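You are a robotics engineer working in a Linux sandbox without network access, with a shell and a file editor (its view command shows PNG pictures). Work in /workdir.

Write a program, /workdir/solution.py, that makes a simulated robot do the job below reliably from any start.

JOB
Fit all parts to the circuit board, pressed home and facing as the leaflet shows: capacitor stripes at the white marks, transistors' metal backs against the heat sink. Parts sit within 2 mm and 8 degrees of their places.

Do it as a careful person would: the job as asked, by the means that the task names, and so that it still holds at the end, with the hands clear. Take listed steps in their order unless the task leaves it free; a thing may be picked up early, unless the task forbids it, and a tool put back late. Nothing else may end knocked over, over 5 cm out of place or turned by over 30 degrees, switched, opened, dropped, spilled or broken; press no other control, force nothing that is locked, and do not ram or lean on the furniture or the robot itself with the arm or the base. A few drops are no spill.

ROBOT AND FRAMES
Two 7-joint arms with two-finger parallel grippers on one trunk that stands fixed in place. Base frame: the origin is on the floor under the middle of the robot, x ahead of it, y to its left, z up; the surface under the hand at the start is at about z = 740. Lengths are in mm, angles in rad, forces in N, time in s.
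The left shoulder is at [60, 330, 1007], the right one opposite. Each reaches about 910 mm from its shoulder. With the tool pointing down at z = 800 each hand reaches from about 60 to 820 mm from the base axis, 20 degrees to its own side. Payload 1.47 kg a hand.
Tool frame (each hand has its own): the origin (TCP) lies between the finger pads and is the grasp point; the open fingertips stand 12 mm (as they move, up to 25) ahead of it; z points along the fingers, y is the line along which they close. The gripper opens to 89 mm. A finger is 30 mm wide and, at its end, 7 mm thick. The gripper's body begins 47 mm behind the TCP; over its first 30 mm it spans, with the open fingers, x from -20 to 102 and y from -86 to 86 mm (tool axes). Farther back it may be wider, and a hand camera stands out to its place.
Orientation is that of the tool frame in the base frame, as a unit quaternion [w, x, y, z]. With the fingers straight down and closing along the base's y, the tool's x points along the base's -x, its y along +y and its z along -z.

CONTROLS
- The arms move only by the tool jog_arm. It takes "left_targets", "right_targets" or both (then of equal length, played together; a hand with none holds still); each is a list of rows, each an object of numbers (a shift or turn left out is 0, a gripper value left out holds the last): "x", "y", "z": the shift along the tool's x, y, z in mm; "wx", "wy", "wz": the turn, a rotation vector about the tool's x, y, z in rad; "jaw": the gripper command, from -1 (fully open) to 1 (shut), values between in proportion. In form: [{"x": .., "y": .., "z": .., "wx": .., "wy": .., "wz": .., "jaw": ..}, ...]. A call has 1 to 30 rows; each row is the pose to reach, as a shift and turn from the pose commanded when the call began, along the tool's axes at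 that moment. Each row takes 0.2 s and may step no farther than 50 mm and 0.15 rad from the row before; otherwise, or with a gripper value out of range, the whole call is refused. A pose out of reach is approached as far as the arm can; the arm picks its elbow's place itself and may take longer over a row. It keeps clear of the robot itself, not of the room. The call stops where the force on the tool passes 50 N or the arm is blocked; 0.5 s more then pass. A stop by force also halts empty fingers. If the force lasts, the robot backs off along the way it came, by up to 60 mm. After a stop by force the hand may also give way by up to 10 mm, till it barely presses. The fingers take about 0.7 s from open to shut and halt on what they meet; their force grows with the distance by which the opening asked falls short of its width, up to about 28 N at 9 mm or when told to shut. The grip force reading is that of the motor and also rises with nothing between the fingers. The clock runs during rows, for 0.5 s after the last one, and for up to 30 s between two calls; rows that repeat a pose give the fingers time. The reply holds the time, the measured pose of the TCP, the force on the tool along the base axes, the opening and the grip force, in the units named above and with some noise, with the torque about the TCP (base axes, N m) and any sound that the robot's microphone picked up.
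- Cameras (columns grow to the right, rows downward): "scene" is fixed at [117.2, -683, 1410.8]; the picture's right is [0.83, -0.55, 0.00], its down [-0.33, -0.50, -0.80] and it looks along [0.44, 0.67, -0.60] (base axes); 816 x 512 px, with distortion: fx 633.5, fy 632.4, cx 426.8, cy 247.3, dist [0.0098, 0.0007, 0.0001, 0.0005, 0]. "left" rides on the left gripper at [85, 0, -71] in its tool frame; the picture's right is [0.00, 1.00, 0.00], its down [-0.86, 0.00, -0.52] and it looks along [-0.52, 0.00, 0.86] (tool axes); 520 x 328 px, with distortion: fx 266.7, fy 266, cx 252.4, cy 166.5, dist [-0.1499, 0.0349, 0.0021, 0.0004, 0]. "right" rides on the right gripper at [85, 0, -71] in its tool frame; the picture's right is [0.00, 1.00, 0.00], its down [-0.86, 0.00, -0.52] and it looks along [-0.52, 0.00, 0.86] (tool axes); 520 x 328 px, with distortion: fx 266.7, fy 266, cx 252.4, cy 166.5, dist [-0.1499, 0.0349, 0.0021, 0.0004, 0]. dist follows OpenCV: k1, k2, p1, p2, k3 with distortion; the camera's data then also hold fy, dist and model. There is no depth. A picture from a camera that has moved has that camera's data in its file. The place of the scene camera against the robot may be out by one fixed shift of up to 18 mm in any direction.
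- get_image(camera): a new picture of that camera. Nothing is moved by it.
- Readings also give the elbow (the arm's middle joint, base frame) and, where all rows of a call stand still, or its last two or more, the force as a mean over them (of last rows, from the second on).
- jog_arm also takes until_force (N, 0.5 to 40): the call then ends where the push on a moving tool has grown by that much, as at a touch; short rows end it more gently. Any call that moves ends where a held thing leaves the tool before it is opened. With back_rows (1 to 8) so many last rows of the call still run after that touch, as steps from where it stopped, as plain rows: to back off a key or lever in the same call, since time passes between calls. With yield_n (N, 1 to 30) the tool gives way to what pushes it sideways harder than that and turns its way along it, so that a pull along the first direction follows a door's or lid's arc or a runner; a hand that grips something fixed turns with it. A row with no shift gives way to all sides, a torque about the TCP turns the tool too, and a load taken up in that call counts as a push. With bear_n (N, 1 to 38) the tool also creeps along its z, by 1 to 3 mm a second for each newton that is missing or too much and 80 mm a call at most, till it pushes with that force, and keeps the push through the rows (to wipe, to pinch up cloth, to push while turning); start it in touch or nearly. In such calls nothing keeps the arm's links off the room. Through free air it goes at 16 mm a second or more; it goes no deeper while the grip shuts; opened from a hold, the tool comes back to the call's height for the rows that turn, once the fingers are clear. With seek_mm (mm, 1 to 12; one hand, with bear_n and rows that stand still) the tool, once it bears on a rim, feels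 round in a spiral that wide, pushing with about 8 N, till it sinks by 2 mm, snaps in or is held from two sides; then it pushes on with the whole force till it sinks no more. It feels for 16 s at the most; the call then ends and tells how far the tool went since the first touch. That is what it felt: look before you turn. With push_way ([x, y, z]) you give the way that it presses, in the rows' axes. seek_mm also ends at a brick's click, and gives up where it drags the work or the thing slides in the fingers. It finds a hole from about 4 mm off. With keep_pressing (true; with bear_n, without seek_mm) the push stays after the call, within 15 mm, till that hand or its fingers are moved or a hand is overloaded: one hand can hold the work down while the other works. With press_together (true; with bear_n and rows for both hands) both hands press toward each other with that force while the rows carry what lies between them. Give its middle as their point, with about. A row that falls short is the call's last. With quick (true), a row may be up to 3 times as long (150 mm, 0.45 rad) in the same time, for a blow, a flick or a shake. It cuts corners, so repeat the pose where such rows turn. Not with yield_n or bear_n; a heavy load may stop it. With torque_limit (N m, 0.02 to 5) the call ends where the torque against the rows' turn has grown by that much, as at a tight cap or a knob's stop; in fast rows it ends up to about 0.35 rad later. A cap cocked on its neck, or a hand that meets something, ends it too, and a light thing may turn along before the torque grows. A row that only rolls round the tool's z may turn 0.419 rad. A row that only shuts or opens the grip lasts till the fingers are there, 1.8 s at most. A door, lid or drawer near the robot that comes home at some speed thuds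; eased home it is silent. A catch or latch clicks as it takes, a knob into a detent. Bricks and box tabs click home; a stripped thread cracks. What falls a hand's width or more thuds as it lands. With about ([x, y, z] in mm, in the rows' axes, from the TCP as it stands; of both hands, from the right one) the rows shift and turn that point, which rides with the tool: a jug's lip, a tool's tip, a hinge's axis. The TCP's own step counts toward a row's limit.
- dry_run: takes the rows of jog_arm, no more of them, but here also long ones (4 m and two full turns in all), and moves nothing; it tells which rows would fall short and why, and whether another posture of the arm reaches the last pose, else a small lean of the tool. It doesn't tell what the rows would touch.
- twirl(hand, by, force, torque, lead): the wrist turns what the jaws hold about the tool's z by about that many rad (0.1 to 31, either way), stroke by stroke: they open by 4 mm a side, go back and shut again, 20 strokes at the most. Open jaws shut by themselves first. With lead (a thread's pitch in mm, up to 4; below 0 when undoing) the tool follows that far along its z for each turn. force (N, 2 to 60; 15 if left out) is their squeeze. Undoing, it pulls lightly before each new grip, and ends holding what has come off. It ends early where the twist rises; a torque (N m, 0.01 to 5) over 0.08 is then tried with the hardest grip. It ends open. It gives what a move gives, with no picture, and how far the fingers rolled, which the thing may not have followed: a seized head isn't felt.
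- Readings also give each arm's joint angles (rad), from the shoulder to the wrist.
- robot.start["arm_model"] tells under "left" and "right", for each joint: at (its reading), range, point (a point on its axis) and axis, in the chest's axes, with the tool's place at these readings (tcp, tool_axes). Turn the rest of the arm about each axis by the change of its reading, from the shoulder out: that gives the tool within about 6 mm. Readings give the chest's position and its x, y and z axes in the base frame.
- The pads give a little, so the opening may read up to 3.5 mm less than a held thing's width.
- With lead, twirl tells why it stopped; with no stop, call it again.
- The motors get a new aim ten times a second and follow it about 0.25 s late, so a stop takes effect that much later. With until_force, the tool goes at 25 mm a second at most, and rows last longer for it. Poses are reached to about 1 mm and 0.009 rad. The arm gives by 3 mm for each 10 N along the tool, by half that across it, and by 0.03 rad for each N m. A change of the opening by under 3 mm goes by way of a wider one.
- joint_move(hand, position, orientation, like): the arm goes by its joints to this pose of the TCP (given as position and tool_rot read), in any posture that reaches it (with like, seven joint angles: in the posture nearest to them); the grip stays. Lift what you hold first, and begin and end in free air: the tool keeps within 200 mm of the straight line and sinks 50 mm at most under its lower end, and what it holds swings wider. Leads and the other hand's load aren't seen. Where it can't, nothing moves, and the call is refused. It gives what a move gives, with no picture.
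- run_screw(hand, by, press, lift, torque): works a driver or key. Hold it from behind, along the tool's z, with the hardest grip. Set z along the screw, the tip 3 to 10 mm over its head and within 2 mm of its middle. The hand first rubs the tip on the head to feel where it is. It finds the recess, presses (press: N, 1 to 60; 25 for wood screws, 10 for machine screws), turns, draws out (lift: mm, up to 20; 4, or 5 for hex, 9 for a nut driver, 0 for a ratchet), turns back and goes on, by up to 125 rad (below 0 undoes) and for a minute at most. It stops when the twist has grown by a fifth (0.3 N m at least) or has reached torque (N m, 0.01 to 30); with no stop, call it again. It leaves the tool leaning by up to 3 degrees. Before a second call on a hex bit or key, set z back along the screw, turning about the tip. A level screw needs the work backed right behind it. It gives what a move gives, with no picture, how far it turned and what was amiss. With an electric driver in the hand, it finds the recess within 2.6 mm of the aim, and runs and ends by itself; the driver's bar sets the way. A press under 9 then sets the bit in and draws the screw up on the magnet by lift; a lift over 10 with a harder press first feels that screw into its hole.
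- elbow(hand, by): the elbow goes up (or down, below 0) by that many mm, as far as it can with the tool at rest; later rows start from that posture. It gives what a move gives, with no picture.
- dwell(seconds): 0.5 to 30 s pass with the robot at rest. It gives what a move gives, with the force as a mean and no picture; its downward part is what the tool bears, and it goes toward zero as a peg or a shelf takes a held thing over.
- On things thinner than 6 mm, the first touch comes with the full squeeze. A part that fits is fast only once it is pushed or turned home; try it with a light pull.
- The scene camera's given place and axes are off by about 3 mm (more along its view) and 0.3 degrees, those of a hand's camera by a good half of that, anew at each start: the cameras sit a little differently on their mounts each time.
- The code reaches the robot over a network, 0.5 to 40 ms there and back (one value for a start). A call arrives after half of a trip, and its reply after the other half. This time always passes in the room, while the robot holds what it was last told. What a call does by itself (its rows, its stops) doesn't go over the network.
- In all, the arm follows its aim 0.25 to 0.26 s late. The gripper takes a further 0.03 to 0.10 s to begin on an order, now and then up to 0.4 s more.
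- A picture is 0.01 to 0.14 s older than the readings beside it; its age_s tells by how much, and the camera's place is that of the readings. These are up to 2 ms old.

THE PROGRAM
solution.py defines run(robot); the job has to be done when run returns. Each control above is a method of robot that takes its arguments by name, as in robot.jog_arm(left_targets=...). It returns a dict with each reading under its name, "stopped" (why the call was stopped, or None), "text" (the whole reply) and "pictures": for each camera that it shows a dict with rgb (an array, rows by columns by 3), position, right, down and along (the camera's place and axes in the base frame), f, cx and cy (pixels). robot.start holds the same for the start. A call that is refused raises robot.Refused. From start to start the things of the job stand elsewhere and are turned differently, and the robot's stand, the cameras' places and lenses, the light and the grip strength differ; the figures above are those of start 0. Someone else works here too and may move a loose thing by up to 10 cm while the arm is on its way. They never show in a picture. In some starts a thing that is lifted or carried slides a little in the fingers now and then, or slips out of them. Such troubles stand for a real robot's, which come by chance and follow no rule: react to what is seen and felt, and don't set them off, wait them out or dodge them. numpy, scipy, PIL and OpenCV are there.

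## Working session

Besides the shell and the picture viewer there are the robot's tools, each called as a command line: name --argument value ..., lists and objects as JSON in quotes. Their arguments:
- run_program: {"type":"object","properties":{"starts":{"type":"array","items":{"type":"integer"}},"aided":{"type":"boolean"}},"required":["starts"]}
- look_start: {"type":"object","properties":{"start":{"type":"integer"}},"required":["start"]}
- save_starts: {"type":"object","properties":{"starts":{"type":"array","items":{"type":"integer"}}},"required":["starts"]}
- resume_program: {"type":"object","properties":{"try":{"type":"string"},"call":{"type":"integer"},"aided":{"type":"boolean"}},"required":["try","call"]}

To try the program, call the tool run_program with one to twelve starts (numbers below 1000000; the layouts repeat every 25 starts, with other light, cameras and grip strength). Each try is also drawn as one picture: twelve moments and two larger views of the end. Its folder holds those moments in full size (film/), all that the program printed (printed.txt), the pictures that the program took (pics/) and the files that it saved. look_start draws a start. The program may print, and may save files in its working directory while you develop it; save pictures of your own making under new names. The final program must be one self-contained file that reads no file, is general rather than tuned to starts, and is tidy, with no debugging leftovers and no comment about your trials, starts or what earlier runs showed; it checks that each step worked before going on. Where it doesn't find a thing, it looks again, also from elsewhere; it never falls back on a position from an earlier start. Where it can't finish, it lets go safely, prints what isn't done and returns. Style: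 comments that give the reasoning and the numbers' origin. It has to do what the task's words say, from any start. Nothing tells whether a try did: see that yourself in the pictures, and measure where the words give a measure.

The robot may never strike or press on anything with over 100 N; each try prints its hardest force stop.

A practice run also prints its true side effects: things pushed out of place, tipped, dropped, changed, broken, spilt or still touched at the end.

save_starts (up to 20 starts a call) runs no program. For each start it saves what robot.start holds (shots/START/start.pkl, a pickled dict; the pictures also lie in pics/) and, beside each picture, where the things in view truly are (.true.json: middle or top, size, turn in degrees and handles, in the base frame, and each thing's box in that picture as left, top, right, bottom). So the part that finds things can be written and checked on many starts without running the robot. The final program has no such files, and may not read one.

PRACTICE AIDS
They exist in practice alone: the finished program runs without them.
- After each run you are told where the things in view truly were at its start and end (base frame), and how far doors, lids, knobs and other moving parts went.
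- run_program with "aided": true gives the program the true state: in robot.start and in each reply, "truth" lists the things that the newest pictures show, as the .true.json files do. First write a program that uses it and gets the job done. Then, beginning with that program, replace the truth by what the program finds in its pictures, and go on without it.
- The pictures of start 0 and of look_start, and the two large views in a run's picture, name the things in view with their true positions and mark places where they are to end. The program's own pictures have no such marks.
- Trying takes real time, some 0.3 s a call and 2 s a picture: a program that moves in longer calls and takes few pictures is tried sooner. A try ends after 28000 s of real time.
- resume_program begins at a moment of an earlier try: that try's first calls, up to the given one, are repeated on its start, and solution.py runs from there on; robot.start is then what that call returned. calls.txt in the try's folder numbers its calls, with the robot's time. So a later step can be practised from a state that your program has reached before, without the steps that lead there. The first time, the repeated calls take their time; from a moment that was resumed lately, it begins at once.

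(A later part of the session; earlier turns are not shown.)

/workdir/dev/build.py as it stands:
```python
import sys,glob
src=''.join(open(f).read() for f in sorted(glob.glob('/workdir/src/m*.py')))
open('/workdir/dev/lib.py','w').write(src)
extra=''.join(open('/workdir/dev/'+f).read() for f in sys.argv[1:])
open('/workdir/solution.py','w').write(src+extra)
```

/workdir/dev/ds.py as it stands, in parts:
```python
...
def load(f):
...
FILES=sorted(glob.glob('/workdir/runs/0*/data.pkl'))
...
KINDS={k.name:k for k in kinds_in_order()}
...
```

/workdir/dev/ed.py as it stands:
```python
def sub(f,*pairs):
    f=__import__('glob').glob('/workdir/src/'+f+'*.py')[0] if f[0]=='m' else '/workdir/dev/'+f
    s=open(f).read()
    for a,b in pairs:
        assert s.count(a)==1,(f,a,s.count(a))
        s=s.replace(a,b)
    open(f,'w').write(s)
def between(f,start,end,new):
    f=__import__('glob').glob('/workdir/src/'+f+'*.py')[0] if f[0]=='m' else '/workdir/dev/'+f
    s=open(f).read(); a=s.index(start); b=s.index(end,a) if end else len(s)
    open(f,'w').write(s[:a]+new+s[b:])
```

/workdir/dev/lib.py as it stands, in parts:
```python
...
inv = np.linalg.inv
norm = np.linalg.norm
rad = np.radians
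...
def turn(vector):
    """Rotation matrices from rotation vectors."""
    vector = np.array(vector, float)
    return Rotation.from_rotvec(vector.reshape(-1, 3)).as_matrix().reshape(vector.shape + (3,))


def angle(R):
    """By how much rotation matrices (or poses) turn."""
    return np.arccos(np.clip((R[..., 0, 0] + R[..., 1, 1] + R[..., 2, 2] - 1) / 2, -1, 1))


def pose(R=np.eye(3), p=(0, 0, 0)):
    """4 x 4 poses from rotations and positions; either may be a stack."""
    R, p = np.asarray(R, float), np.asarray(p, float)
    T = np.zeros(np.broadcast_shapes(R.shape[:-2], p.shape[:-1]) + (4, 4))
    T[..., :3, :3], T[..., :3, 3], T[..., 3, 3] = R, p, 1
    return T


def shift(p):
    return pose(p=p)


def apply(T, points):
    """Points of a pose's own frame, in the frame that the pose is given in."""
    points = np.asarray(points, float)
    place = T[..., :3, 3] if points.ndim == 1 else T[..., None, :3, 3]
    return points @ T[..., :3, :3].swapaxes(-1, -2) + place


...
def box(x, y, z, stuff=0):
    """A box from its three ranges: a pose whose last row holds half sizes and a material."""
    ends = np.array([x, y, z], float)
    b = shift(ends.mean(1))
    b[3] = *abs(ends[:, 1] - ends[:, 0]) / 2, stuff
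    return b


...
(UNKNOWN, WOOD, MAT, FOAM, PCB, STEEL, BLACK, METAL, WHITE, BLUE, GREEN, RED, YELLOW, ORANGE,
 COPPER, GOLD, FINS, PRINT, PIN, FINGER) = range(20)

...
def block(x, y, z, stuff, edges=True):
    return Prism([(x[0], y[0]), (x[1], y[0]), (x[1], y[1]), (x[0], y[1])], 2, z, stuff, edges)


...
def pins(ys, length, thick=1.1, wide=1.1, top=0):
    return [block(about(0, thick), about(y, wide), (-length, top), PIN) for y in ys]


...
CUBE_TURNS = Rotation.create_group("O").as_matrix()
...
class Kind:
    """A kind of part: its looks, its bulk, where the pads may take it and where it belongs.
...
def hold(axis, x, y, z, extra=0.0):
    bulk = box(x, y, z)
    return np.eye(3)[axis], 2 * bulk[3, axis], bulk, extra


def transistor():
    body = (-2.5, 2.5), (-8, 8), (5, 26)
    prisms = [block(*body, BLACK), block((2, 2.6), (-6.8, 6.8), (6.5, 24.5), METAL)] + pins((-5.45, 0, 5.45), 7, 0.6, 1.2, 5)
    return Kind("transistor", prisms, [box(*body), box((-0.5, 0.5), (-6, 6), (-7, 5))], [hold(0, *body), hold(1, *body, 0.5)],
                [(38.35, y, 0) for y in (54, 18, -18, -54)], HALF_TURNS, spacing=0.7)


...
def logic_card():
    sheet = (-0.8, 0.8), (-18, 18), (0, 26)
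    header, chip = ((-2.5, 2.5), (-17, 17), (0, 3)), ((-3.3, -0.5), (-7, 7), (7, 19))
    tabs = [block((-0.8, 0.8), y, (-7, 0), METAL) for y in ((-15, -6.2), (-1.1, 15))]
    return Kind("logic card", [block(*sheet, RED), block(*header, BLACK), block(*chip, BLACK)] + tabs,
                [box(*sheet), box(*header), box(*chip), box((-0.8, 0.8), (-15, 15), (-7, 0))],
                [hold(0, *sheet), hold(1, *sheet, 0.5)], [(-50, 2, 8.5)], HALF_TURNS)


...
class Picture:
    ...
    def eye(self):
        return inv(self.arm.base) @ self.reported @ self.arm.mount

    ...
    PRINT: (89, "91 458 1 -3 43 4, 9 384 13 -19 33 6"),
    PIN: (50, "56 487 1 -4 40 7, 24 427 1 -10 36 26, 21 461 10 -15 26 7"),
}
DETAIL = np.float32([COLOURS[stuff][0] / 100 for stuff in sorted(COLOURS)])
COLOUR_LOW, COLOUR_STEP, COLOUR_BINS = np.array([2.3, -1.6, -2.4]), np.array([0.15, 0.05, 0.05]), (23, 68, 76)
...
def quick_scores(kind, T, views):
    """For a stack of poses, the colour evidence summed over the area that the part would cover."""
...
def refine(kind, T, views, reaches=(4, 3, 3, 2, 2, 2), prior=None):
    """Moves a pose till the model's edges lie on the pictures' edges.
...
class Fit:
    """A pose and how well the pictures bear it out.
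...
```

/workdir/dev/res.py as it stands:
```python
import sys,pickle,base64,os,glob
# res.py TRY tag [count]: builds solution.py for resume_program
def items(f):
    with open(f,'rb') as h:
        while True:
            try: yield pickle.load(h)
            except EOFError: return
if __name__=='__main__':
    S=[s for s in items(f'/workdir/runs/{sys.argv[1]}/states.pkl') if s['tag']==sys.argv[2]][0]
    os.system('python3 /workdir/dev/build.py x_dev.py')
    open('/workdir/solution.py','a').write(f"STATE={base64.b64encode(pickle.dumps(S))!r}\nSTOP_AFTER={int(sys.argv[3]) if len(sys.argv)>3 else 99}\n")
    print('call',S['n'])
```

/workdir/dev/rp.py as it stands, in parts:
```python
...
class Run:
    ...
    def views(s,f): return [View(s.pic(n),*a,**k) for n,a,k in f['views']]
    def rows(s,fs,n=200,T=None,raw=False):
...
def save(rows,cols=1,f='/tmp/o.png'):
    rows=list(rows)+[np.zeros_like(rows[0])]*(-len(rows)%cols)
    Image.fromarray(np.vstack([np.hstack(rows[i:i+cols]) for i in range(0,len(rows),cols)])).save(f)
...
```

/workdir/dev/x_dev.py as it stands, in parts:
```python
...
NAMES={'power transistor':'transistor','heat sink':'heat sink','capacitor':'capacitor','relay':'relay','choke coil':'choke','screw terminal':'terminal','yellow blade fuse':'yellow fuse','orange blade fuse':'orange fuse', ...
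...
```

```bash
cd /workdir; cat dev/t_mock.py dev/t_plan.py; cat runs/016_start8/truth.txt; cat runs/016_start8/printed.txt; du -sh runs; df -h . | tail -1
```

```text
# whole job against a kinematic mock: counts the setbacks of the planning and motion logic
from ds import *
import lib, multiprocessing as mp, traceback, collections
gt=pickle.load(open('gt.pkl','rb'))
class Robot:
    class Refused(Exception): pass
    def __init__(s): s.start=pickle.load(open(glob.glob('/workdir/shots/*/start.pkl')[0],'rb')); s.r={k:v for k,v in s.start.items() if k not in('pictures',)}; s.r['text']=''; s.r['stopped']=None; s.t=0; s.n=0; s.close={}
    def put(s,side,T,q):
        *xyz,w=Rotation.from_matrix(T[:3,:3]).as_quat(); s.r=dict(s.r,text=''); s.r[side+'_position']=T[:3,3]; s.r[side+'_tool_rot']=[w,*xyz]; s.r[side+'_joint angles']=list(q); s.n+=1
    def joint_move(s,hand,position,orientation,like):
        w,*xyz=orientation; s.t+=1.1+abs(np.array(like)-s.r[hand+'_joint angles']).max(); s.put(hand,pose(Rotation.from_quat([*xyz,w]).as_matrix(),position),like); return s.r
    def jog_arm(s,left_targets=None,right_targets=None,**k):
        a=s.cell.left if left_targets else s.cell.right; rows=left_targets or right_targets; row=rows[-1]; s.t+=0.6+0.2*len(rows)
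        T=a.tool@pose(turn([row.get(c,0) for c in('wx','wy','wz')]),[row.get(c,0) for c in 'xyz']); snap=False
        if k.get('until_force')==3 and a.held and s.goal is not None: T=s.goal@inv(a.grip); snap=True
        q=a.solve(T[None])[0][0]; q[6]=a.joints[6]+(q[6]-a.joints[6]+np.pi)%(2*np.pi)-np.pi
        s.put(a.side,a.base@T,q); s.r['text']='snap'*snap
        if 'jaw' in row: s.r[a.side+'_gripper_width']=max((1-row['jaw'])*OPEN/2,s.close.get(a,0) if row['jaw']==1 else 0)
        return s.r
def one(arg):
    f,mode=arg; d=load(f); st=f.split('start')[1].split('/')[0]; r=Robot(); r.goal=None; cell=r.cell=Cell(r); out=[]; t0=time.time(); lib.RANDOM=np.random.default_rng(int(st)+SEED)
    for a in cell.arms: a.set_frames(d['arms'][a.side].base,np.eye(4))
    cell.bench=np.r_[BENCH,ROOM]; cell.leaflet=placed(d['leaflet'],LEAFLET); cell.unexplored=LOOSE_LAYER; K={k.name:k for k in cell.kinds}
    cell.parts=[Part(K[NAMES[t['name']]],gt[f,n]) for n,(t,ps) in enumerate(d['close']) if ps and 'transistor' not in t['name']]
    cell.parts+=[Part(K['transistor'],pose(turn(np.pi*(y==229)*Z),(-5,y,-7.6))) for y in (181,229,277,325)]
    if mode=='flat':
        for p in cell.parts:
            if p.kind.name in('transistor','logic card'):
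                R=turn(lib.RANDOM.uniform(0,7)*Z)@turn(lib.RANDOM.choice([-1,1])*np.pi/2*Y); P=pose(R,p.middle-R@p.kind.middle); P[2,3]+=FOAM_TOP-apply(P,p.kind.corners)[:,2].min()+lib.RANDOM.normal(0,.4); p.pose=P
    for a in cell.arms: a.draw_elbow_in()
    now=['']
    def look_at(self,part):
        n=len(self.close_pictures(part.middle,part.kind.radius))
        if n<3: out.append(f'{now[0]} only {n} views')
    Cell.look_at=look_at; Cell.search=lambda *a:None; Arm.photograph=lambda s:None; lib.View=lambda *a,**k:None; lib.still_there=lambda *a:True; lib.locate=lambda *a,**k:None
    class F: quality=2; lead=500
    def fih(kind,grip,*a): x=F(); x.pose=jiggle(kind,grip[None],0.5,0.015)[0]; return x
    lib.fit_in_hand=fih
    def cf(cell,part,*a): cell.close_pictures(part.middle,part.kind.radius); part.pose=part.home
    if not hasattr(lib,'_co'): lib._co,lib._ph,lib._fp=lib.close_on,lib.press_home,lib.fit_part
    def co(arm,T,w): r.close[arm]=w-GIVE; lib._co(arm,T,w)
    def ph(arm,goal):
        r.goal=goal
        try: return lib._ph(arm,goal)
        finally: r.goal=None
    def fp(*a):
        try: return lib._fp(*a)
        except Setback as e: out.append(f"{now[0]} {'>'.join(x.name for x in traceback.extract_tb(e.__traceback__)[2:] if x.name not in('co','ph'))}: {e}"); raise
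    lib.close_on,lib.press_home,lib.fit_part,lib.check_fitted=co,ph,fp,cf
    try:
        for kind in cell.kinds:
            for home in kind.homes:
                now[0]=kind.name[:5]
                if mode=='flat' and kind.name not in('transistor','logic card') or not any(p.kind is kind and not p.fitted for p in cell.parts):
                    cell.parts=[p for p in cell.parts if p.kind is not kind or p.fitted]; p=Part(kind,home); p.home=home; cell.parts.append(p); continue
                why=fill(cell,kind,home)
                if why: out.append('FAILED '+kind.name+' '+why)
    except Exception: out.append(traceback.format_exc()[-700:])
    return f'{st}: sim {r.t:.0f} calls {r.n} cpu {time.time()-t0:.0f} | '+' | '.join(out)
SEED=int(sys.argv[2]) if len(sys.argv)>2 else 0
if __name__=='__main__':
    with mp.Pool(2) as P:
        for o in P.imap(one,[(f,sys.argv[1]) for f in FILES if len(sys.argv)<4 or f.split('start')[1].split('/')[0] in sys.argv[3:]],1): print(o[:900],flush=True)
from ds import *
import multiprocessing as mp
gt=pickle.load(open('gt.pkl','rb'))
class R: pass
def mkcell(d,st):
    r=R(); r.start=pickle.load(open(glob.glob('/workdir/shots/*/start.pkl')[0],'rb')); cell=Cell(r)
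    for a in cell.arms: a.set_frames(d['arms'][a.side].base,np.eye(4))
    cell.bench=np.r_[BENCH,ROOM]; cell.leaflet=placed(d['leaflet'],LEAFLET); return cell
def desc(g):
    a=g.pose[:3,2]; return f"w{g.width:.0f} a{(a*10).round().astype(int)}".replace('  ',' ')
def one(f):
    d=load(f); st=f.split('start')[1].split('/')[0]; cell=mkcell(d,st); out=f'{st}: '; t0=time.time()
    cell.parts=[Part(KINDS[NAMES[t['name']]],gt[f,n]) for n,(t,ps) in enumerate(d['close']) if ps]
    for kind in KINDS.values():
        for home in kind.homes:
            ps=[p for p in cell.parts if p.kind is kind and p.home is None]
            if ps:
                part=ps[0]; plan=Plan(cell,kind,home)
                out+=f'{kind.name[:4]} '
                try: arm,g=plan.best_pick(part)
                except Setback: out+='NOPICK'
                else:
                    held=grasp_list([g]); out+=f'{held.cost[0]:.0f}{arm.side[0]}'+('' if any(abs(g.width-h[1])<.01 and abs(h[0]@g.pose[:3,1])>.9999 for h in kind.holds) else '*'); cell.parts.remove(part)
                    for step in range(4):
                        if np.isfinite(plan.fitting_costs(arm,with_costs(held,0)).min()): break
                        h=plan.handover(arm,held)
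                        if h is None: out+='>NONE'; break
                        arm=arm.other; held=np.array([h[0]],GRASP).view(np.recarray); out+='>'+arm.side[0]
                    cell.parts.append(part)
                out+=', '
            else: part=Part(kind,home); cell.parts.append(part)
            part.pose=part.home=home
    return out+' %.0fs'%(time.time()-t0)
if __name__=='__main__':
    for k in KINDS.values(): t0=time.time(); print(k.name,len(square_grasps(k)),round(time.time()-t0,1),end='; ')
    print()
    if len(sys.argv)>1:
        import cProfile,pstats; cProfile.run('print(one(FILES[0]))','/tmp/prof'); pstats.Stats('/tmp/prof').sort_stats('cumtime').print_stats(16); sys.exit()
    with mp.Pool(2) as P:
        for o in P.imap(one,FILES,1): print(o)
sim 1704 real 3017 cpu 224 MB 408 calls 937 insp 24 | transistor1@152 inspect: it is not in the fingers | transistor4@427 best_pick: no hand can get at it | transistor4@438 look_at: it is not where it was seen
1.4G	runs
/dev/vda        252G  2.8G   79G   4% /cat: runs/016_start8/truth.txt: No such file or directory
```

```bash
cd /workdir; ls; ls runs/016_start8/pics | wc -l; ls runs/016_start8/; ls -la runs/*/truth* truth.txt 2>/dev/null; cat dev/gt.py | head -40
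```

```text
dev
pics
runs
shots
solution.py
src
start0
tr.py
truth.txt
v
528
calls.txt
film
film.png
fits.pkl
log.txt
pics
pics.pkl
printed.txt
solution.py
states.pkl
-rw-r--r-- 1 agent agent 26885 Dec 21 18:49 truth.txt
# truth-seeded poses
from ds import *
import multiprocessing as mp
def cands(k,t,b0):
    c=(k.corners.max(0)+k.corners.min(0))/2; out=[]
    tl=rad(t['tilt'])
    for a in rad(np.arange(0,360,2.)) if 2<t['tilt']<178 else [0]:
        R=turn(tl*compass(a)); R=turn((rad(t['yaw'])-np.arctan2(R[1,0],R[0,0]))*Z)@R@turn(np.pi/2*Z)
        out.append(pose(R,np.array(t['centre'])-b0-R@c))
    return np.array(out),c
def one(f):
    d=load(f); out=[]
    for n,(t,ps) in enumerate(d['close']):
        k=KINDS[NAMES[t['name']]]
        if not ps: continue
        C,c=cands(k,t,d['b0'])
        if k.name=='relay' and t['tilt']>80: C=np.concatenate([cands(k,dict(t,yaw=y),d['b0'])[0][::45] for y in range(0,360,5)])
        cen=np.array(t['centre'])-d['b0']
        views=[View(p,cen,k.radius+14,np.r_[BENCH,placed(d['leaflet'],LEAFLET)]) for p in ps]
        sc=quick_scores(k,C,views); order=np.argsort(-sc); S=[]
        for i in order:
            if len(S)<5 and all(angle(inv(C[i])@s)>0.12 for s in S): S.append(C[i])
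        def prior(T):
            R=T[:3,:3]@turn(-np.pi/2*Z)
            dy=(np.arctan2(R[1,0],R[0,0])-rad(t['yaw'])+np.pi)%(2*np.pi)-np.pi
            return np.r_[(apply(T,c)-cen)*3, dy*(np.hypot(R[0,0],R[1,0])>.3)*600,(np.arccos(np.clip(R[2,2],-1,1))-rad(t['tilt']))*600]
        fits=sorted([Fit(k,*refine(k,T,views,(3,3,2,2,2,2),prior=prior)) for T in S],key=lambda f:-f.score)
        out.append(((f,n),fits[0].pose))
    return out
if __name__=='__main__':
    with mp.Pool(2) as P: res=dict(sum(P.map(one,FILES),[]))
    pickle.dump(res,open('gt.pkl','wb'))
```

View /workdir/runs/016_start8/film.png

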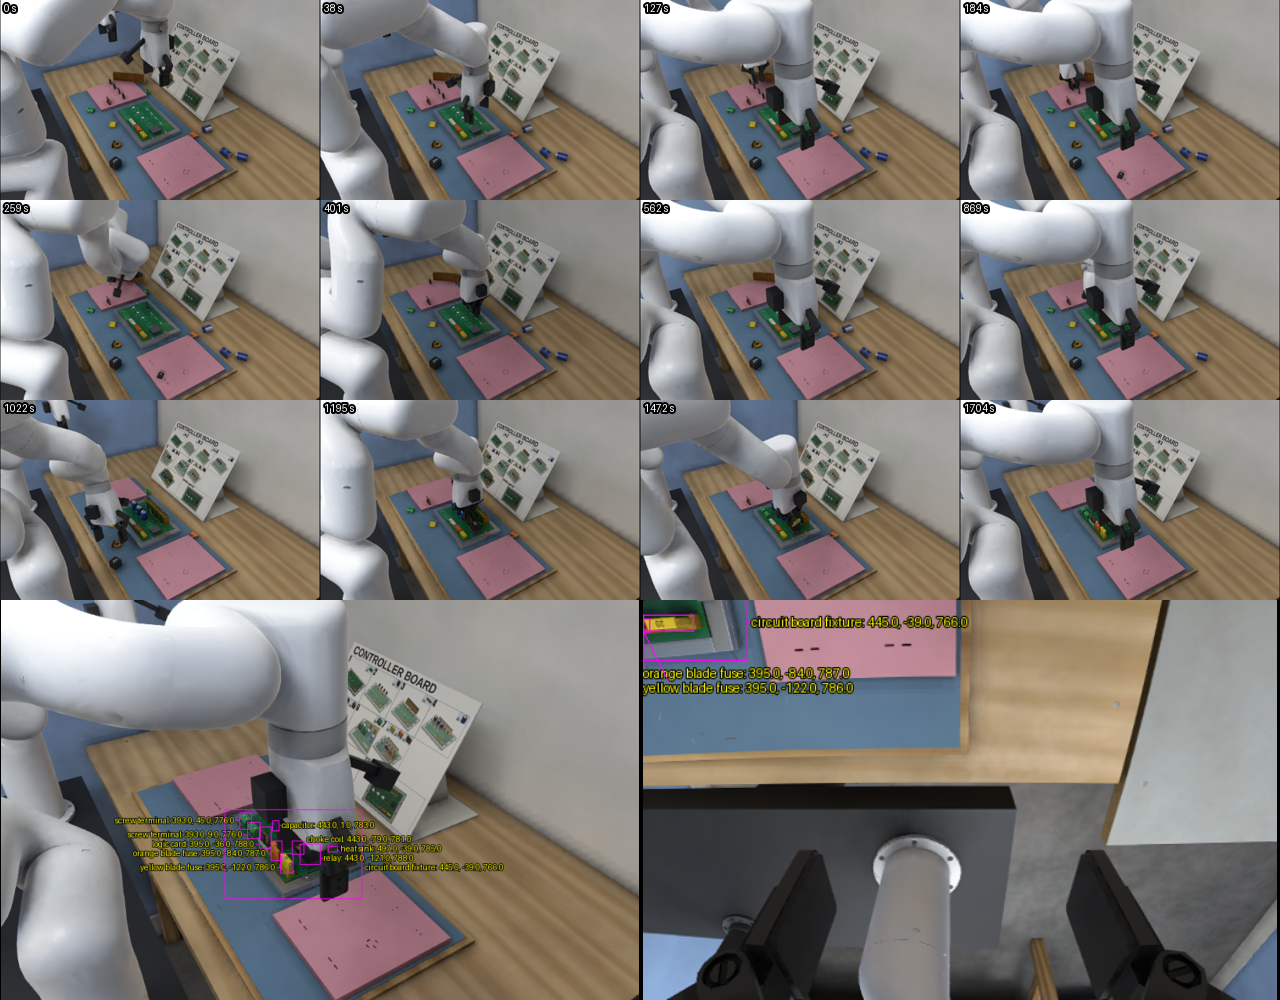

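```bash
cd /workdir; for s in 22; do echo == $s; grep -nE "####|pick_up|hand_over|fit_in_hand|SETBACK|left the tool|heard.*thud|= press_home" runs/016_start$s/log.txt | sed -E 's/^[0-9]+: +//; s/ +/ /g; s/cpu.*//; s/stopped in row [0-9]+ \(\w+ hand\): //; s/c-?[0-9.]+\[[^]]*\]//; s/\. / /g; s/\.\]/]/g' | cut -c1-150; done
```

```text
== 22
77 fill ######## transistor1 
115 pick_up left w5.0 cost0.9 z[ 0 -0 -1] y[1 0 0] tip[ 0 -0 5] lean2
147 = fit_in_hand q1.36  o0.48 lead-3 d[-0.8 0 -1.1] 179.9deg w5.5 y[-1 0 0]
158 = press_home True [ 1.6 -0.9 -0.2] 0.6deg
173 fill ######## transistor2 
182 pick_up left w5.0 cost1.0 z[ 0 -0.3 -1 ] y[1 0 0] tip[ 0 -1 11.8] lean14
217 = fit_in_hand q0.51  o0.40 lead10 d[-0.4 0.5 0.1] 1.3deg w5.2 y[ 1 -0 0]
232 = press_home True [ 0.7 0.6 -0.8] 0.5deg
245 fill ######## transistor3 
254 pick_up left w5.0 cost1.4 z[ 0 -0.3 -1 ] y[1 0 0] tip[ 0 -1 11.8] lean17
288 = fit_in_hand q1.32  o0.46 lead30 d[ 0.1 -0.7 -2.5] 0.8deg w5.2 y[ 1 -0 -0]
298 = press_home True [1.1 0 0 ] 0.6deg
311 fill ######## transistor4 
320 pick_up left w16.0 cost1.5 z[ 0.3 0 -1 ] y[ 0 -1 0] tip[ 1.3 0 10.5] lean13
356 = fit_in_hand q0.69  o0.41 lead77 d[ 1.5 0.4 -0.9] 2.5deg w16.2 y[-0 -1 0]
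370 = press_home True [-0.6 -0.2 1.3] 1.3deg
386 fill ######## heat sink1 
398 pick_up left w19.4 cost3.2 z[ 0 -0.3 -1 ] y[1 0 0] tip[ 0 20.7 30.3] lean15
428 = fit_in_hand q1.79  o0.63 lead170 d[-0.2 0 -1.3] 0.7deg w20.4 y[ 1 -0 -0.01]
428 hand_over from left w37.6 cost9.2 z[1 0 0] y[0 0 1] tip[ 11.3 -17 18.8] at [-102 -215 81]
468 = fit_in_hand q1.54  o0.61 lead263 d[0.4 1 1.4] 0.4deg w38.4 y[0 0 1]
468 hand_over from right w19.4 cost5.6 z[ 0 -0.3 -1 ] y[1 0 0] tip[ 0 20.7 30.3] at [ -40 -213 76]
476 #265 joint_move right F [-0.3, -0.5, -1.2] w 0.2 [ -27.9 -222 90.3] stopped (right hand): the held thing left the tool; the commanded pose is now 
476 SETBACK the arm was stopped on its way: stopped (right hand): the held thing left the tool; the commanded pose is now the measured one
714 pick_up right w37.6 cost6.6 z[1 0 0] y[ 0 -0 -1] tip[ 7.4 -17 18.8] lean2
749 = fit_in_hand q1.44  o0.51 lead239 d[ 1.8 -0.2 -1.2] 0.9deg w38.2 y[-0.01 -0 -1 ]
749 hand_over from right w19.4 cost5.6 z[ 0 -0.3 -1 ] y[1 0 0] tip[ 0 20.7 30.3] at [-110 -213 76]
787 = fit_in_hand q1.61  o0.56 lead416 d[-1.3 1 1.6] 0.7deg w20.3 y[ 1 -0.01 0.01]
809 = press_home True [ 2.4 -1.8 -0 ] 1.5deg
823 fill ######## capacitor1 
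843 pick_up right w25.0 cost7.8 z[-0.4 0.7 -0.5] y[-0.9 -0.5 -0 ] tip[ 1.1 -1.9 -0 ] lean34
863 SETBACK it could not be lifted
872 pick_up right w25.0 cost2.4 z[ 0.1 0.5 -0.9] y[ 1 -0.3 0 ] tip[ 0.3 1.2 13.8] lean31
904 = fit_in_hand q1.51  o0.59 lead484 d[ 1.2 -0.4 -0.5] 4.4deg w24.9 y[ 0.98 -0.19 0 ]
928 = press_home True [ 0.7 2 -0.3] 2.9deg
944 fill ######## capacitor2 
957 pick_up right w25.0 cost3.1 z[ 0.5 -0.1 -0.9] y[0.3 1 0 ] tip[13.4 -3.6 25.7] lean30
974 SETBACK it could not be lifted
975 #510 joint_move right F [-0.6, 0.7, 0.8] w 0.1 [ 59.3 -249.3 56.6] stopped (right hand): the held thing left the tool; the commanded pose is now t
975 SETBACK the arm was stopped on its way: stopped (right hand): the held thing left the tool; the commanded pose is now the measured one
1034 pick_up right w25.0 cost5.0 z[-1 0 -0] y[ 0 1 -0] tip[-5 0 -0.5] lean1
1063 = fit_in_hand q1.06  o0.53 lead70 d[-0.6 -0 -1.2] 11.1deg w24.8 y[0.2 0.98 0 ]
1063 hand_over from right w25.0 cost3.8 z[ 0 -0 -1] y[1 0.3 0 ] tip[-0 0 19] at [ -40 -211 79]
1098 = fit_in_hand q1.33  o0.49 lead452 d[0.8 0.5 0.5] 2.1deg w24.9 y[ 0.97 0.23 -0 ]
1122 = press_home True [ 1 -0.7 0.9] 1.0deg
1134 fill ######## capacitor3 
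1149 pick_up right w25.0 cost2.9 z[ 0.4 -0.2 -0.9] y[0.5 0.9 0 ] tip[ 9.8 -5.6 24.2] lean31
1179 = fit_in_hand q1.45  o0.55 lead243 d[-1.3 0.1 -0.8] 6.6deg w25.6 y[ 0.59 0.8 -0.02]
1199 = press_home True [1.4 2.3 1.1] 3.4deg
1214 fill ######## relay1 
1233 pick_up right w27.4 cost7.6 z[-0.9 0 -0.5] y[0 1 0] tip[ 7.8 0 16.7] lean50
1268 = fit_in_hand q1.77  o0.62 lead270 d[ 0.1 -0.4 0.1] 1.9deg w29.0 y[0.01 1 0.02]
1268 hand_over from right w27.4 cost4.3 z[ 0.3 0 -1 ] y[0 1 0] tip[-17.1 0 7 ] at [-112 -104 79]
1298 #697 joint_move left F [0.2, 0.3, 0.6] w 0.3 [-125.2 -200.2 77.9] stopped (left hand): the held thing left the tool; the commanded pose is now th
1298 SETBACK the arm was stopped on its way: stopped (left hand): the held thing left the tool; the commanded pose is now the measured one
1435 pick_up right w27.4 cost4.9 z[0 0 1] y[-1 0 0] tip[ 0 -10.2 9 ] lean0
1448 #788 jog_arm right F [-0.4, 0.0, -0.8] w 0.0 [-147.3 -303.4 99.6] the held thing left the tool; the commanded pose is now the measured one
1448 SETBACK it could not be lifted
1506 pick_up right w27.4 cost4.7 z[1 0 0] y[-0 -1 0] tip[ 7.3 0 -5.5] lean1
1536 = fit_in_hand q0.84  o0.29 lead41 d[ 1.6 0.6 -2.5] 175.4deg w28.4 y[-0.1 0.96 -0.27]
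1536 hand_over from right w27.4 cost3.6 z[ 0 -0.3 -1 ] y[-1 -0 0] tip[ 0 0.9 15.5] at [-34 -9 84]
1571 = fit_in_hand q1.21  o0.42 lead17 d[-2 -0.3 4 ] 179.7deg w28.8 y[ 1 0.01 -0.03]
1571 hand_over from left w27.4 cost7.1 z[ 0 1 -0] y[-1 -0 -0] tip[ 0 12.1 -5.5] at [ -40 -209 81]
1602 #883 joint_move right F [0.1, -0.3, 0.5] w 0.0 [-114.7 -198.5 93.6] heard: thud stopped (right hand): the held thing left the tool; the commanded
1602 SETBACK the arm was stopped on its way: stopped (right hand): the held thing left the tool; the commanded pose is now the measured one
1736 pick_up right w27.4 cost4.3 z[ 0 0.7 -0.7] y[1 0 0] tip[ 0 -1.7 13.9] lean45
1767 = fit_in_hand q1.75  o0.61 lead206 d[ 0.3 1 -2.4] 0.5deg w28.5 y[ 1 -0 -0]
1790 = press_home True [ 0.6 -3.2 2.2] 3.0deg
1806 fill ######## choke1 
1815 pick_up right w26.0 cost5.7 z[ 1 0 -0.3] y[ 0 -1 0] tip[-2 0 -6.5] lean17
1831 #1015 jog_arm right F [0.3, -0.4, -0.7] w 0.1 [-120.1 -394.5 70 ] the held thing left the tool; the commanded pose is now the measured one
1831 SETBACK it could not be lifted
1891 pick_up right w26.0 cost6.5 z[ 1 0 -0.3] y[ 0 -1 0] tip[-4.3 0 -1.7] lean17
1920 = fit_in_hand q1.44  o0.50 lead384 d[-0.8 0.4 -0.1] 1.8deg w26.9 y[-0.01 -1 -0 ]
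1920 hand_over from right w12.6 cost5.6 z[ 0 0.3 -1 ] y[1 0 0] tip[ 0 9.8 24.6] at [-104 -102 76]
1956 = fit_in_hand q1.18  o0.41 lead397 d[ 0.6 0.2 -0.3] 1.0deg w13.4 y[1 0 0]
1973 = press_home True [-1 0.5 2.3] 0.6deg
1987 fill ######## terminal1 
1999 pick_up left w26.0 cost5.9 z[1 0 0] y[-0 1 0] tip[ 3 0 -8.5] lean1
2032 = fit_in_hand q1.23  o0.58 lead323 d[-1 0.1 1.1] 0.5deg w26.2 y[-0.01 1 -0.01]
2032 hand_over from left w26.0 cost4.4 z[ 0.3 0 -1 ] y[ 0 -1 0] tip[-0.8 0 13.7] at [-38 -93 85]
2068 = fit_in_hand q1.40  o0.60 lead427 d[-2.1 0.8 1.6] 3.8deg w26.1 y[ 0 -1 -0]
2081 = press_home True [0.6 1.9 1.1] 0.6deg
2097 fill ######## terminal2 
2108 pick_up left w26.0 cost5.8 z[1 0 0] y[-0 1 0] tip[ 3 0 -8.5] lean1
2144 = fit_in_hand q1.37  o0.56 lead284 d[-0.1 0.7 1.7] 6.0deg w26.3 y[0 1 0]
2144 hand_over from left w26.0 cost4.4 z[ 0.3 0 -1 ] y[0 1 0] tip[-0.8 0 13.7] at [ -38 -193 85]
2180 = fit_in_hand q1.52  o0.53 lead430 d[2.8 0.2 0.2] 0.8deg w26.1 y[-0 1 0]
2200 = press_home True [0.5 1.7 2.7] 1.0deg
2217 fill ######## yellow fuse1 
2230 pick_up left w29.0 cost5.0 z[1 0 0] y[-0 1 0] tip[ 1.2 0 -8.5] lean1
2262 = fit_in_hand q1.07  o0.55 lead344 d[ 0.7 -0.5 -0.2] 1.7deg w29.5 y[-0 1 -0]
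2262 hand_over from left w8.6 cost3.5 z[ 0 -0 -1] y[-1 -0 0] tip[ 0 0 12] at [ -40 -193 82]
2302 = fit_in_hand q1.02  o0.53 lead289 d[ 1 0.5 -1.5] 0.8deg w9.0 y[-1 0.01 -0 ]
```

```bash
cd /workdir/dev; export OMP_NUM_THREADS=1 OPENBLAS_NUM_THREADS=1; cat > t11.py <<'E'
from rp import *
r=Run('016_start8')
f=[f for f in r.fits if 'inspect' in f['stage']][0]
print(f['kind'],f['stage'],f['t'])
for n,a,k in f['views']: print(n,a[0],k,[t for t in r.P[n]['truth'] if 'trans' in t['name']][:2])
import collections
print(collections.Counter((f['stage'][-2] if 'locate' in f['stage'] else f['stage'][-2]) for f in r.fits))
E
python3 t11.py
```

```text
transistor ['fill', 'inspect', 'fit_in_hand'] 152.0
79 [-111.3    0.1   90.4] {'other_arm': False} [{'name': 'power transistor', 'centre': [440.0, 286.0, 771.0], 'size': [16.0, 5.0, 33.0], 'yaw': -90.0, 'tilt': 0, 'foot_top_z': [755.0, 788.0]}, {'name': 'power transistor', 'centre': [440.0, 238.0, 771.0], 'size': [16.0, 5.0, 33.0], 'yaw': -90.0, 'tilt': 0, 'foot_top_z': [755.0, 788.0]}]
81 [-111.4    0.1   90.2] {'other_arm': True} [{'name': 'power transistor', 'centre': [440.0, 286.0, 771.0], 'size': [16.0, 5.0, 33.0], 'yaw': -90.0, 'tilt': 0, 'foot_top_z': [755.0, 788.0]}, {'name': 'power transistor', 'centre': [440.0, 238.0, 771.0], 'size': [16.0, 5.0, 33.0], 'yaw': -90.0, 'tilt': 0, 'foot_top_z': [755.0, 788.0]}]
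83 [-110.9    0.7   89.1] {'other_arm': True} [{'name': 'power transistor', 'centre': [440.0, 286.0, 771.0], 'size': [16.0, 5.0, 33.0], 'yaw': -90.0, 'tilt': 0, 'foot_top_z': [755.0, 788.0]}, {'name': 'power transistor', 'centre': [440.0, 238.0, 771.0], 'size': [16.0, 5.0, 33.0], 'yaw': -90.0, 'tilt': 0, 'foot_top_z': [755.0, 788.0]}]
86 [-110.3   -0.6   90. ] {'other_arm': True} [{'name': 'power transistor', 'centre': [440.0, 286.0, 771.0], 'size': [16.0, 5.0, 33.0], 'yaw': -90.0, 'tilt': 0, 'foot_top_z': [755.0, 788.0]}, {'name': 'power transistor', 'centre': [440.0, 238.0, 771.0], 'size': [16.0, 5.0, 33.0], 'yaw': -90.0, 'tilt': 0, 'foot_top_z': [755.0, 788.0]}]
Counter({'look_at': 31, 'inspect': 24, 'check_fitted': 15})
```

```bash
cd /workdir/dev; export OMP_NUM_THREADS=1 OPENBLAS_NUM_THREADS=1; cp -r ../src /tmp/src_016; python3 - <<'E'
from ed import *
sub('m2',('''    body = (-2.5, 2.5), (-8, 8), (5, 26)
    prisms = [block(*body, BLACK), block((2, 2.6), (-6.8, 6.8), (6.5, 24.5), METAL)] + pins((-5.45, 0, 5.45), 7, 0.6, 1.2, 5)
    return Kind("transistor", prisms, [box(*body), box((-0.5, 0.5), (-6, 6), (-7, 5))], [hold(0, *body), hold(1, *body, 0.5)],''',
'''    body = (-2.5, 2.5), (-8, 8), (3.5, 24.5)
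    prisms = [block(*body, BLACK), block((2, 2.6), (-6.8, 6.8), (5, 23), METAL)] + pins((-5.45, 0, 5.45), 8.5, 0.6, 1.2, 3.5)
    return Kind("transistor", prisms, [box(*body), box((-0.5, 0.5), (-6, 6), (-8.5, 3.5))], [hold(0, *body), hold(1, *body, 0.5)],'''),
("(-7, 0), METAL) for y in ((-15, -6.2)","(-7, 0), GILT) for y in ((-15, -6.2)"))
sub('m1',("PRINT, PIN, FINGER) = range(20)","PRINT, PIN, GILT, FINGER) = range(21)"))
sub('m4',('''21 461 10 -15 26 7"),
''','''21 461 10 -15 26 7"),
    GILT: (30, "50 470 20 -60 35 15, 50 440 40 -40 35 20"),
'''))
import pickle,numpy as np
E
python3 build.py x_dev.py
python3 - <<'E'
from ds import *
gt=pickle.load(open('gt.pkl','rb')); n=0
for f in FILES:
    d=pickle.load(open(f,'rb'))
    for i,(t,ps) in enumerate(d['close']):
        if 'transistor' in t['name'] and (f,i) in gt: gt[f,i]=gt[f,i]@shift(1.5*Z); n+=1
pickle.dump(gt,open('gt.pkl','wb')); print(n)
E
cat > gt2.py <<'E'
# true poses for the fits of full runs -> runs/X/gt.pkl : list of (index, pose or None)
from rp import *
import multiprocessing as mp
from scipy.optimize import least_squares
def b0(r): b=r.last['right']['base'][:3,3]; return np.r_[np.round((b[:2]-[45,11])/50)*50+[45,11],770.]
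def obs_err(k,T,t,B):
    c=(k.corners.max(0)+k.corners.min(0))/2; R=T[:3,:3]@turn(-np.pi/2*Z)
    dy=(np.arctan2(R[1,0],R[0,0])-rad(t['yaw'])+np.pi)%(2*np.pi)-np.pi
    return np.r_[apply(T,c)+B-t['centre'],dy*min(1,2*np.hypot(R[0,0],R[1,0]))**3*40,(np.arccos(np.clip(R[2,2],-1,1))-rad(t['tilt']))*40]
def one(name):
    r=Run(name); B=b0(r); out={}
    for i,f in enumerate(r.fits):
        k=KINDS[f['kind']]; obs=[]; P=f['pose']@(shift(1.5*Z) if k.name=='transistor' and name<'017' else np.eye(4)); hand='inspect' in f['stage']
        for n,a,kw in f['views']:
            F=a[3] if len(a)>3 else np.eye(4); c=apply(F@P,k.middle)+B
            ts=[t for t in r.P[n]['truth'] if NAMES.get(t['name'])==k.name and norm(c-t['centre'])<(30 if hand else 14 if k.radius<50 else 30)]
            if ts: obs.append((F,min(ts,key=lambda t:norm(c-t['centre']))))
        if not obs: out[i]=None; continue
        if not hand: obs=obs[-1:]
        obs=obs[-3:]
        def res(T): return np.concatenate([obs_err(k,F@T,t,B) for F,t in obs])
        V=r.views(f); C=[]
        starts=P@np.r_[k.lookalikes[::3 if len(k.lookalikes)>30 else 1],shift(k.middle)@pose(CUBE_TURNS)@shift(-k.middle)]
        for S in [P]+list(starts):
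            mv=lambda x:S@shift(k.middle)@pose(turn(x[3:]),x[:3])@shift(-k.middle)
            s=least_squares(lambda x:np.r_[res(mv(x)),0.3*x[3:]],np.zeros(6),max_nfev=15); T=mv(s.x)
            if abs(res(T)).max()<3.5 and all(angle(inv(T)@U)>0.15 for U in C): C.append(T)
            if S is P and C and angle(inv(T)@P)<0.15 and hand: break
        if not C: out[i]='?'; continue
        C=np.array(C); C=C[np.argsort(-quick_scores(k,C,V))[:4]]
        def prior(T):
            e=res(T).reshape(-1,5); return (e*([.5,.5,.5,6,6] if hand else [2,2,2,10,10])).ravel()
        fit=max([Fit(k,*refine(k,T,V,(3,3,2,2,2,2),prior=prior)) for T in C],key=lambda f:f.score); out[i]=fit.pose
        r.c.clear()
    pickle.dump(out,open(r.dir+'/gt.pkl','wb')); return name,len(out),sum(v is None for v in out.values()),sum(isinstance(v,str) for v in out.values())
if __name__=='__main__':
    with mp.Pool(2) as P:
        for o in P.imap(one,[d.split('/')[-1] for a in sys.argv[1:] for d in sorted(glob.glob(f'/workdir/runs/{a}_*'))]): print(o,flush=True)
E
time python3 gt2.py 016 013 012 015
```

```text
22
('016_start1', 84, 5, 0)
('016_start14', 72, 1, 0)
('016_start17', 72, 0, 0)
('016_start18', 72, 1, 1)
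('016_start22', 70, 0, 0)
('016_start8', 70, 1, 2)multiprocessing.pool.RemoteTraceback: 
"""
Traceback (most recent call last):
  File "/workdir/dev/gt2.py", line 11, in one
    r=Run(name); B=b0(r); out={}
  File "/workdir/dev/rp.py", line 8, in __init__
    s.name=name; s.dir='/workdir/runs/'+name; s.P={p['n']:p for p in items(s.dir+'/pics.pkl')}; s.fits=list(items(s.dir+'/fits.pkl')); s.c={}
                                                                     ~~~~~^^^^^^^^^^^^^^^^^^^
  File "/workdir/dev/res.py", line 4, in items
    with open(f,'rb') as h:
         ~~~~^^^^^^^^
FileNotFoundError: [Errno 2] No such file or directory: '/workdir/runs/013_start0/pics.pkl'
"""

The above exception was the direct cause of the following exception:

Traceback (most recent call last):
  File "/workdir/dev/gt2.py", line 38, in <module>
    for o in P.imap(one,[d.split('/')[-1] for a in sys.argv[1:] for d in sorted(glob.glob(f'/workdir/runs/{a}_*'))]): print(o,flush=True)
             ~~~~~~^^^^^^^^^^^^^^^^^^^^^^^^^^^^^^^^^^^^^^^^^^^^^^^^^^^^^^^^^^^^^^^^^^^^^^^^^^^^^^^^^^^^^^^^^^^^^^^^^
FileNotFoundError: [Errno 2] No such file or directory: '/workdir/runs/013_start0/pics.pkl'

real	4m30.566s
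user	8m48.190s
sys	0m1.883s
```

```bash
cd /workdir/dev; export OMP_NUM_THREADS=1 OPENBLAS_NUM_THREADS=1; cat > t11.py <<'E'
from rp import *
import random
# sheets of true poses for a kind and stage
kind,stage,n=sys.argv[1],sys.argv[2],int(sys.argv[3]); rows=[]; C=[]
for d in sorted(glob.glob('/workdir/runs/*/gt.pkl')):
    r=Run(d.split('/')[3]); gt=pickle.load(open(d,'rb'))
    C+=[(r,f,gt[i]) for i,f in enumerate(r.fits) if kind in f['kind'] and stage in f['stage'] and isinstance(gt[i],np.ndarray)]
random.seed(int(sys.argv[5]) if len(sys.argv)>5 else 0); random.shuffle(C); print(len(C))
for r,f,T in C[:n]: rows+=r.rows([f],int(sys.argv[4]),T,raw=True)
save(rows)
E
python3 t11.py transistor inspect 7 170
```

```text
29
```

View /tmp/o.png

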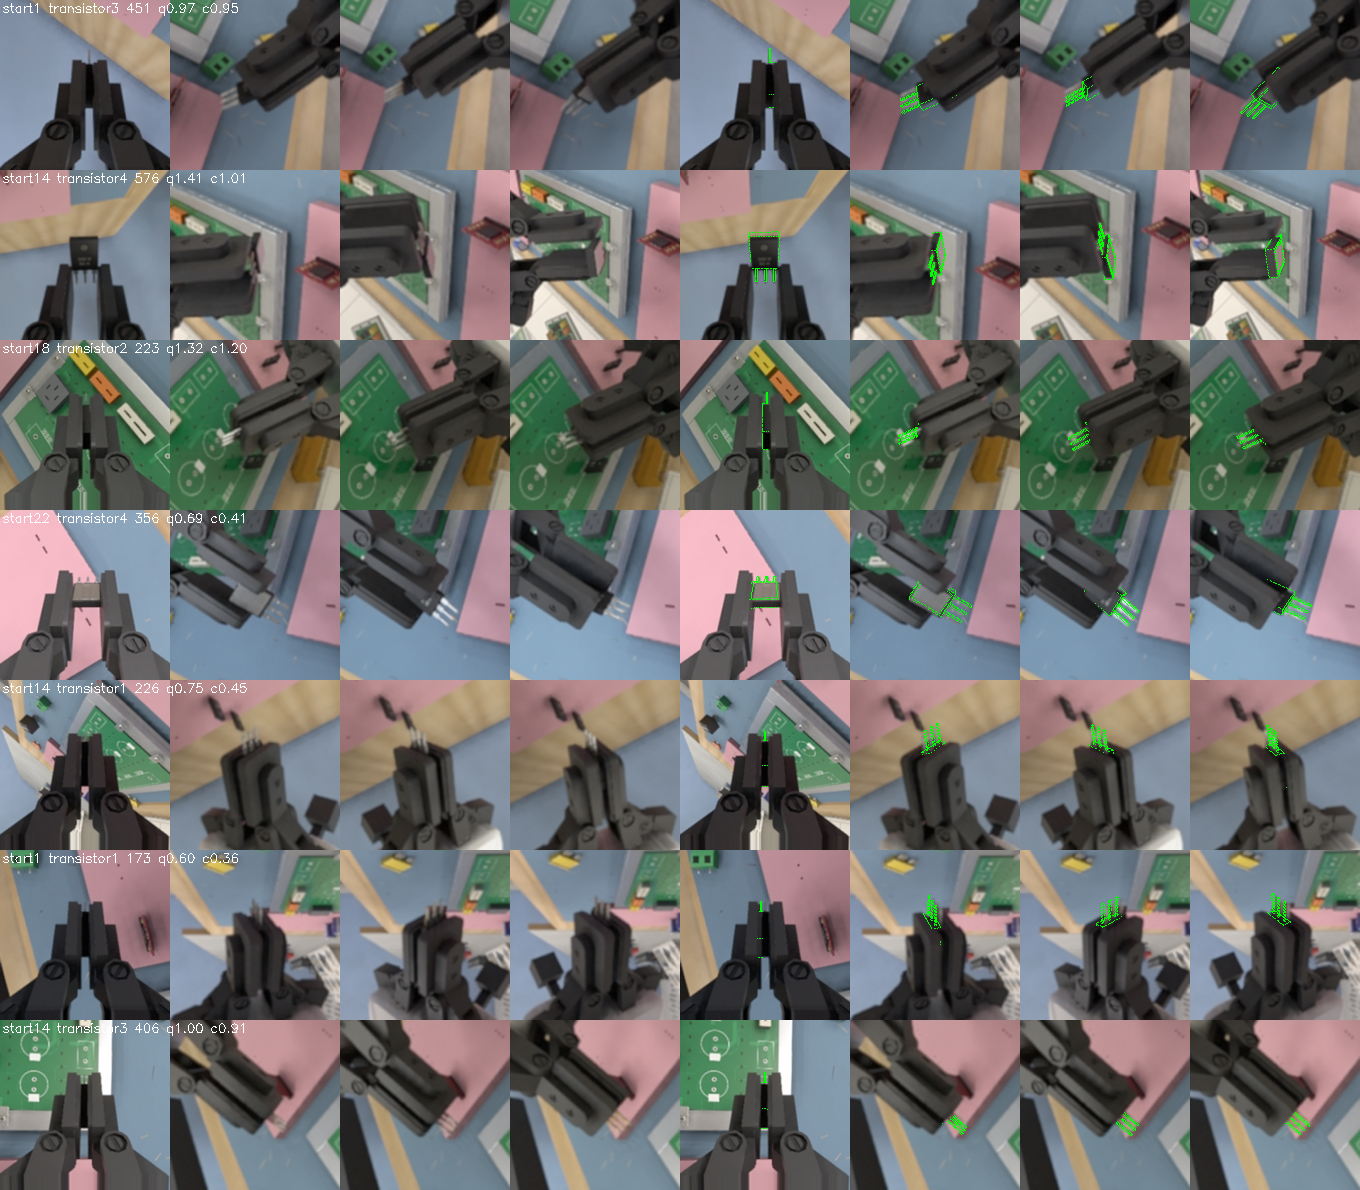

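```bash
cd /workdir/dev; export OMP_NUM_THREADS=1 OPENBLAS_NUM_THREADS=1; python3 t11.py card fill 8 170 1
```

```text
38
```

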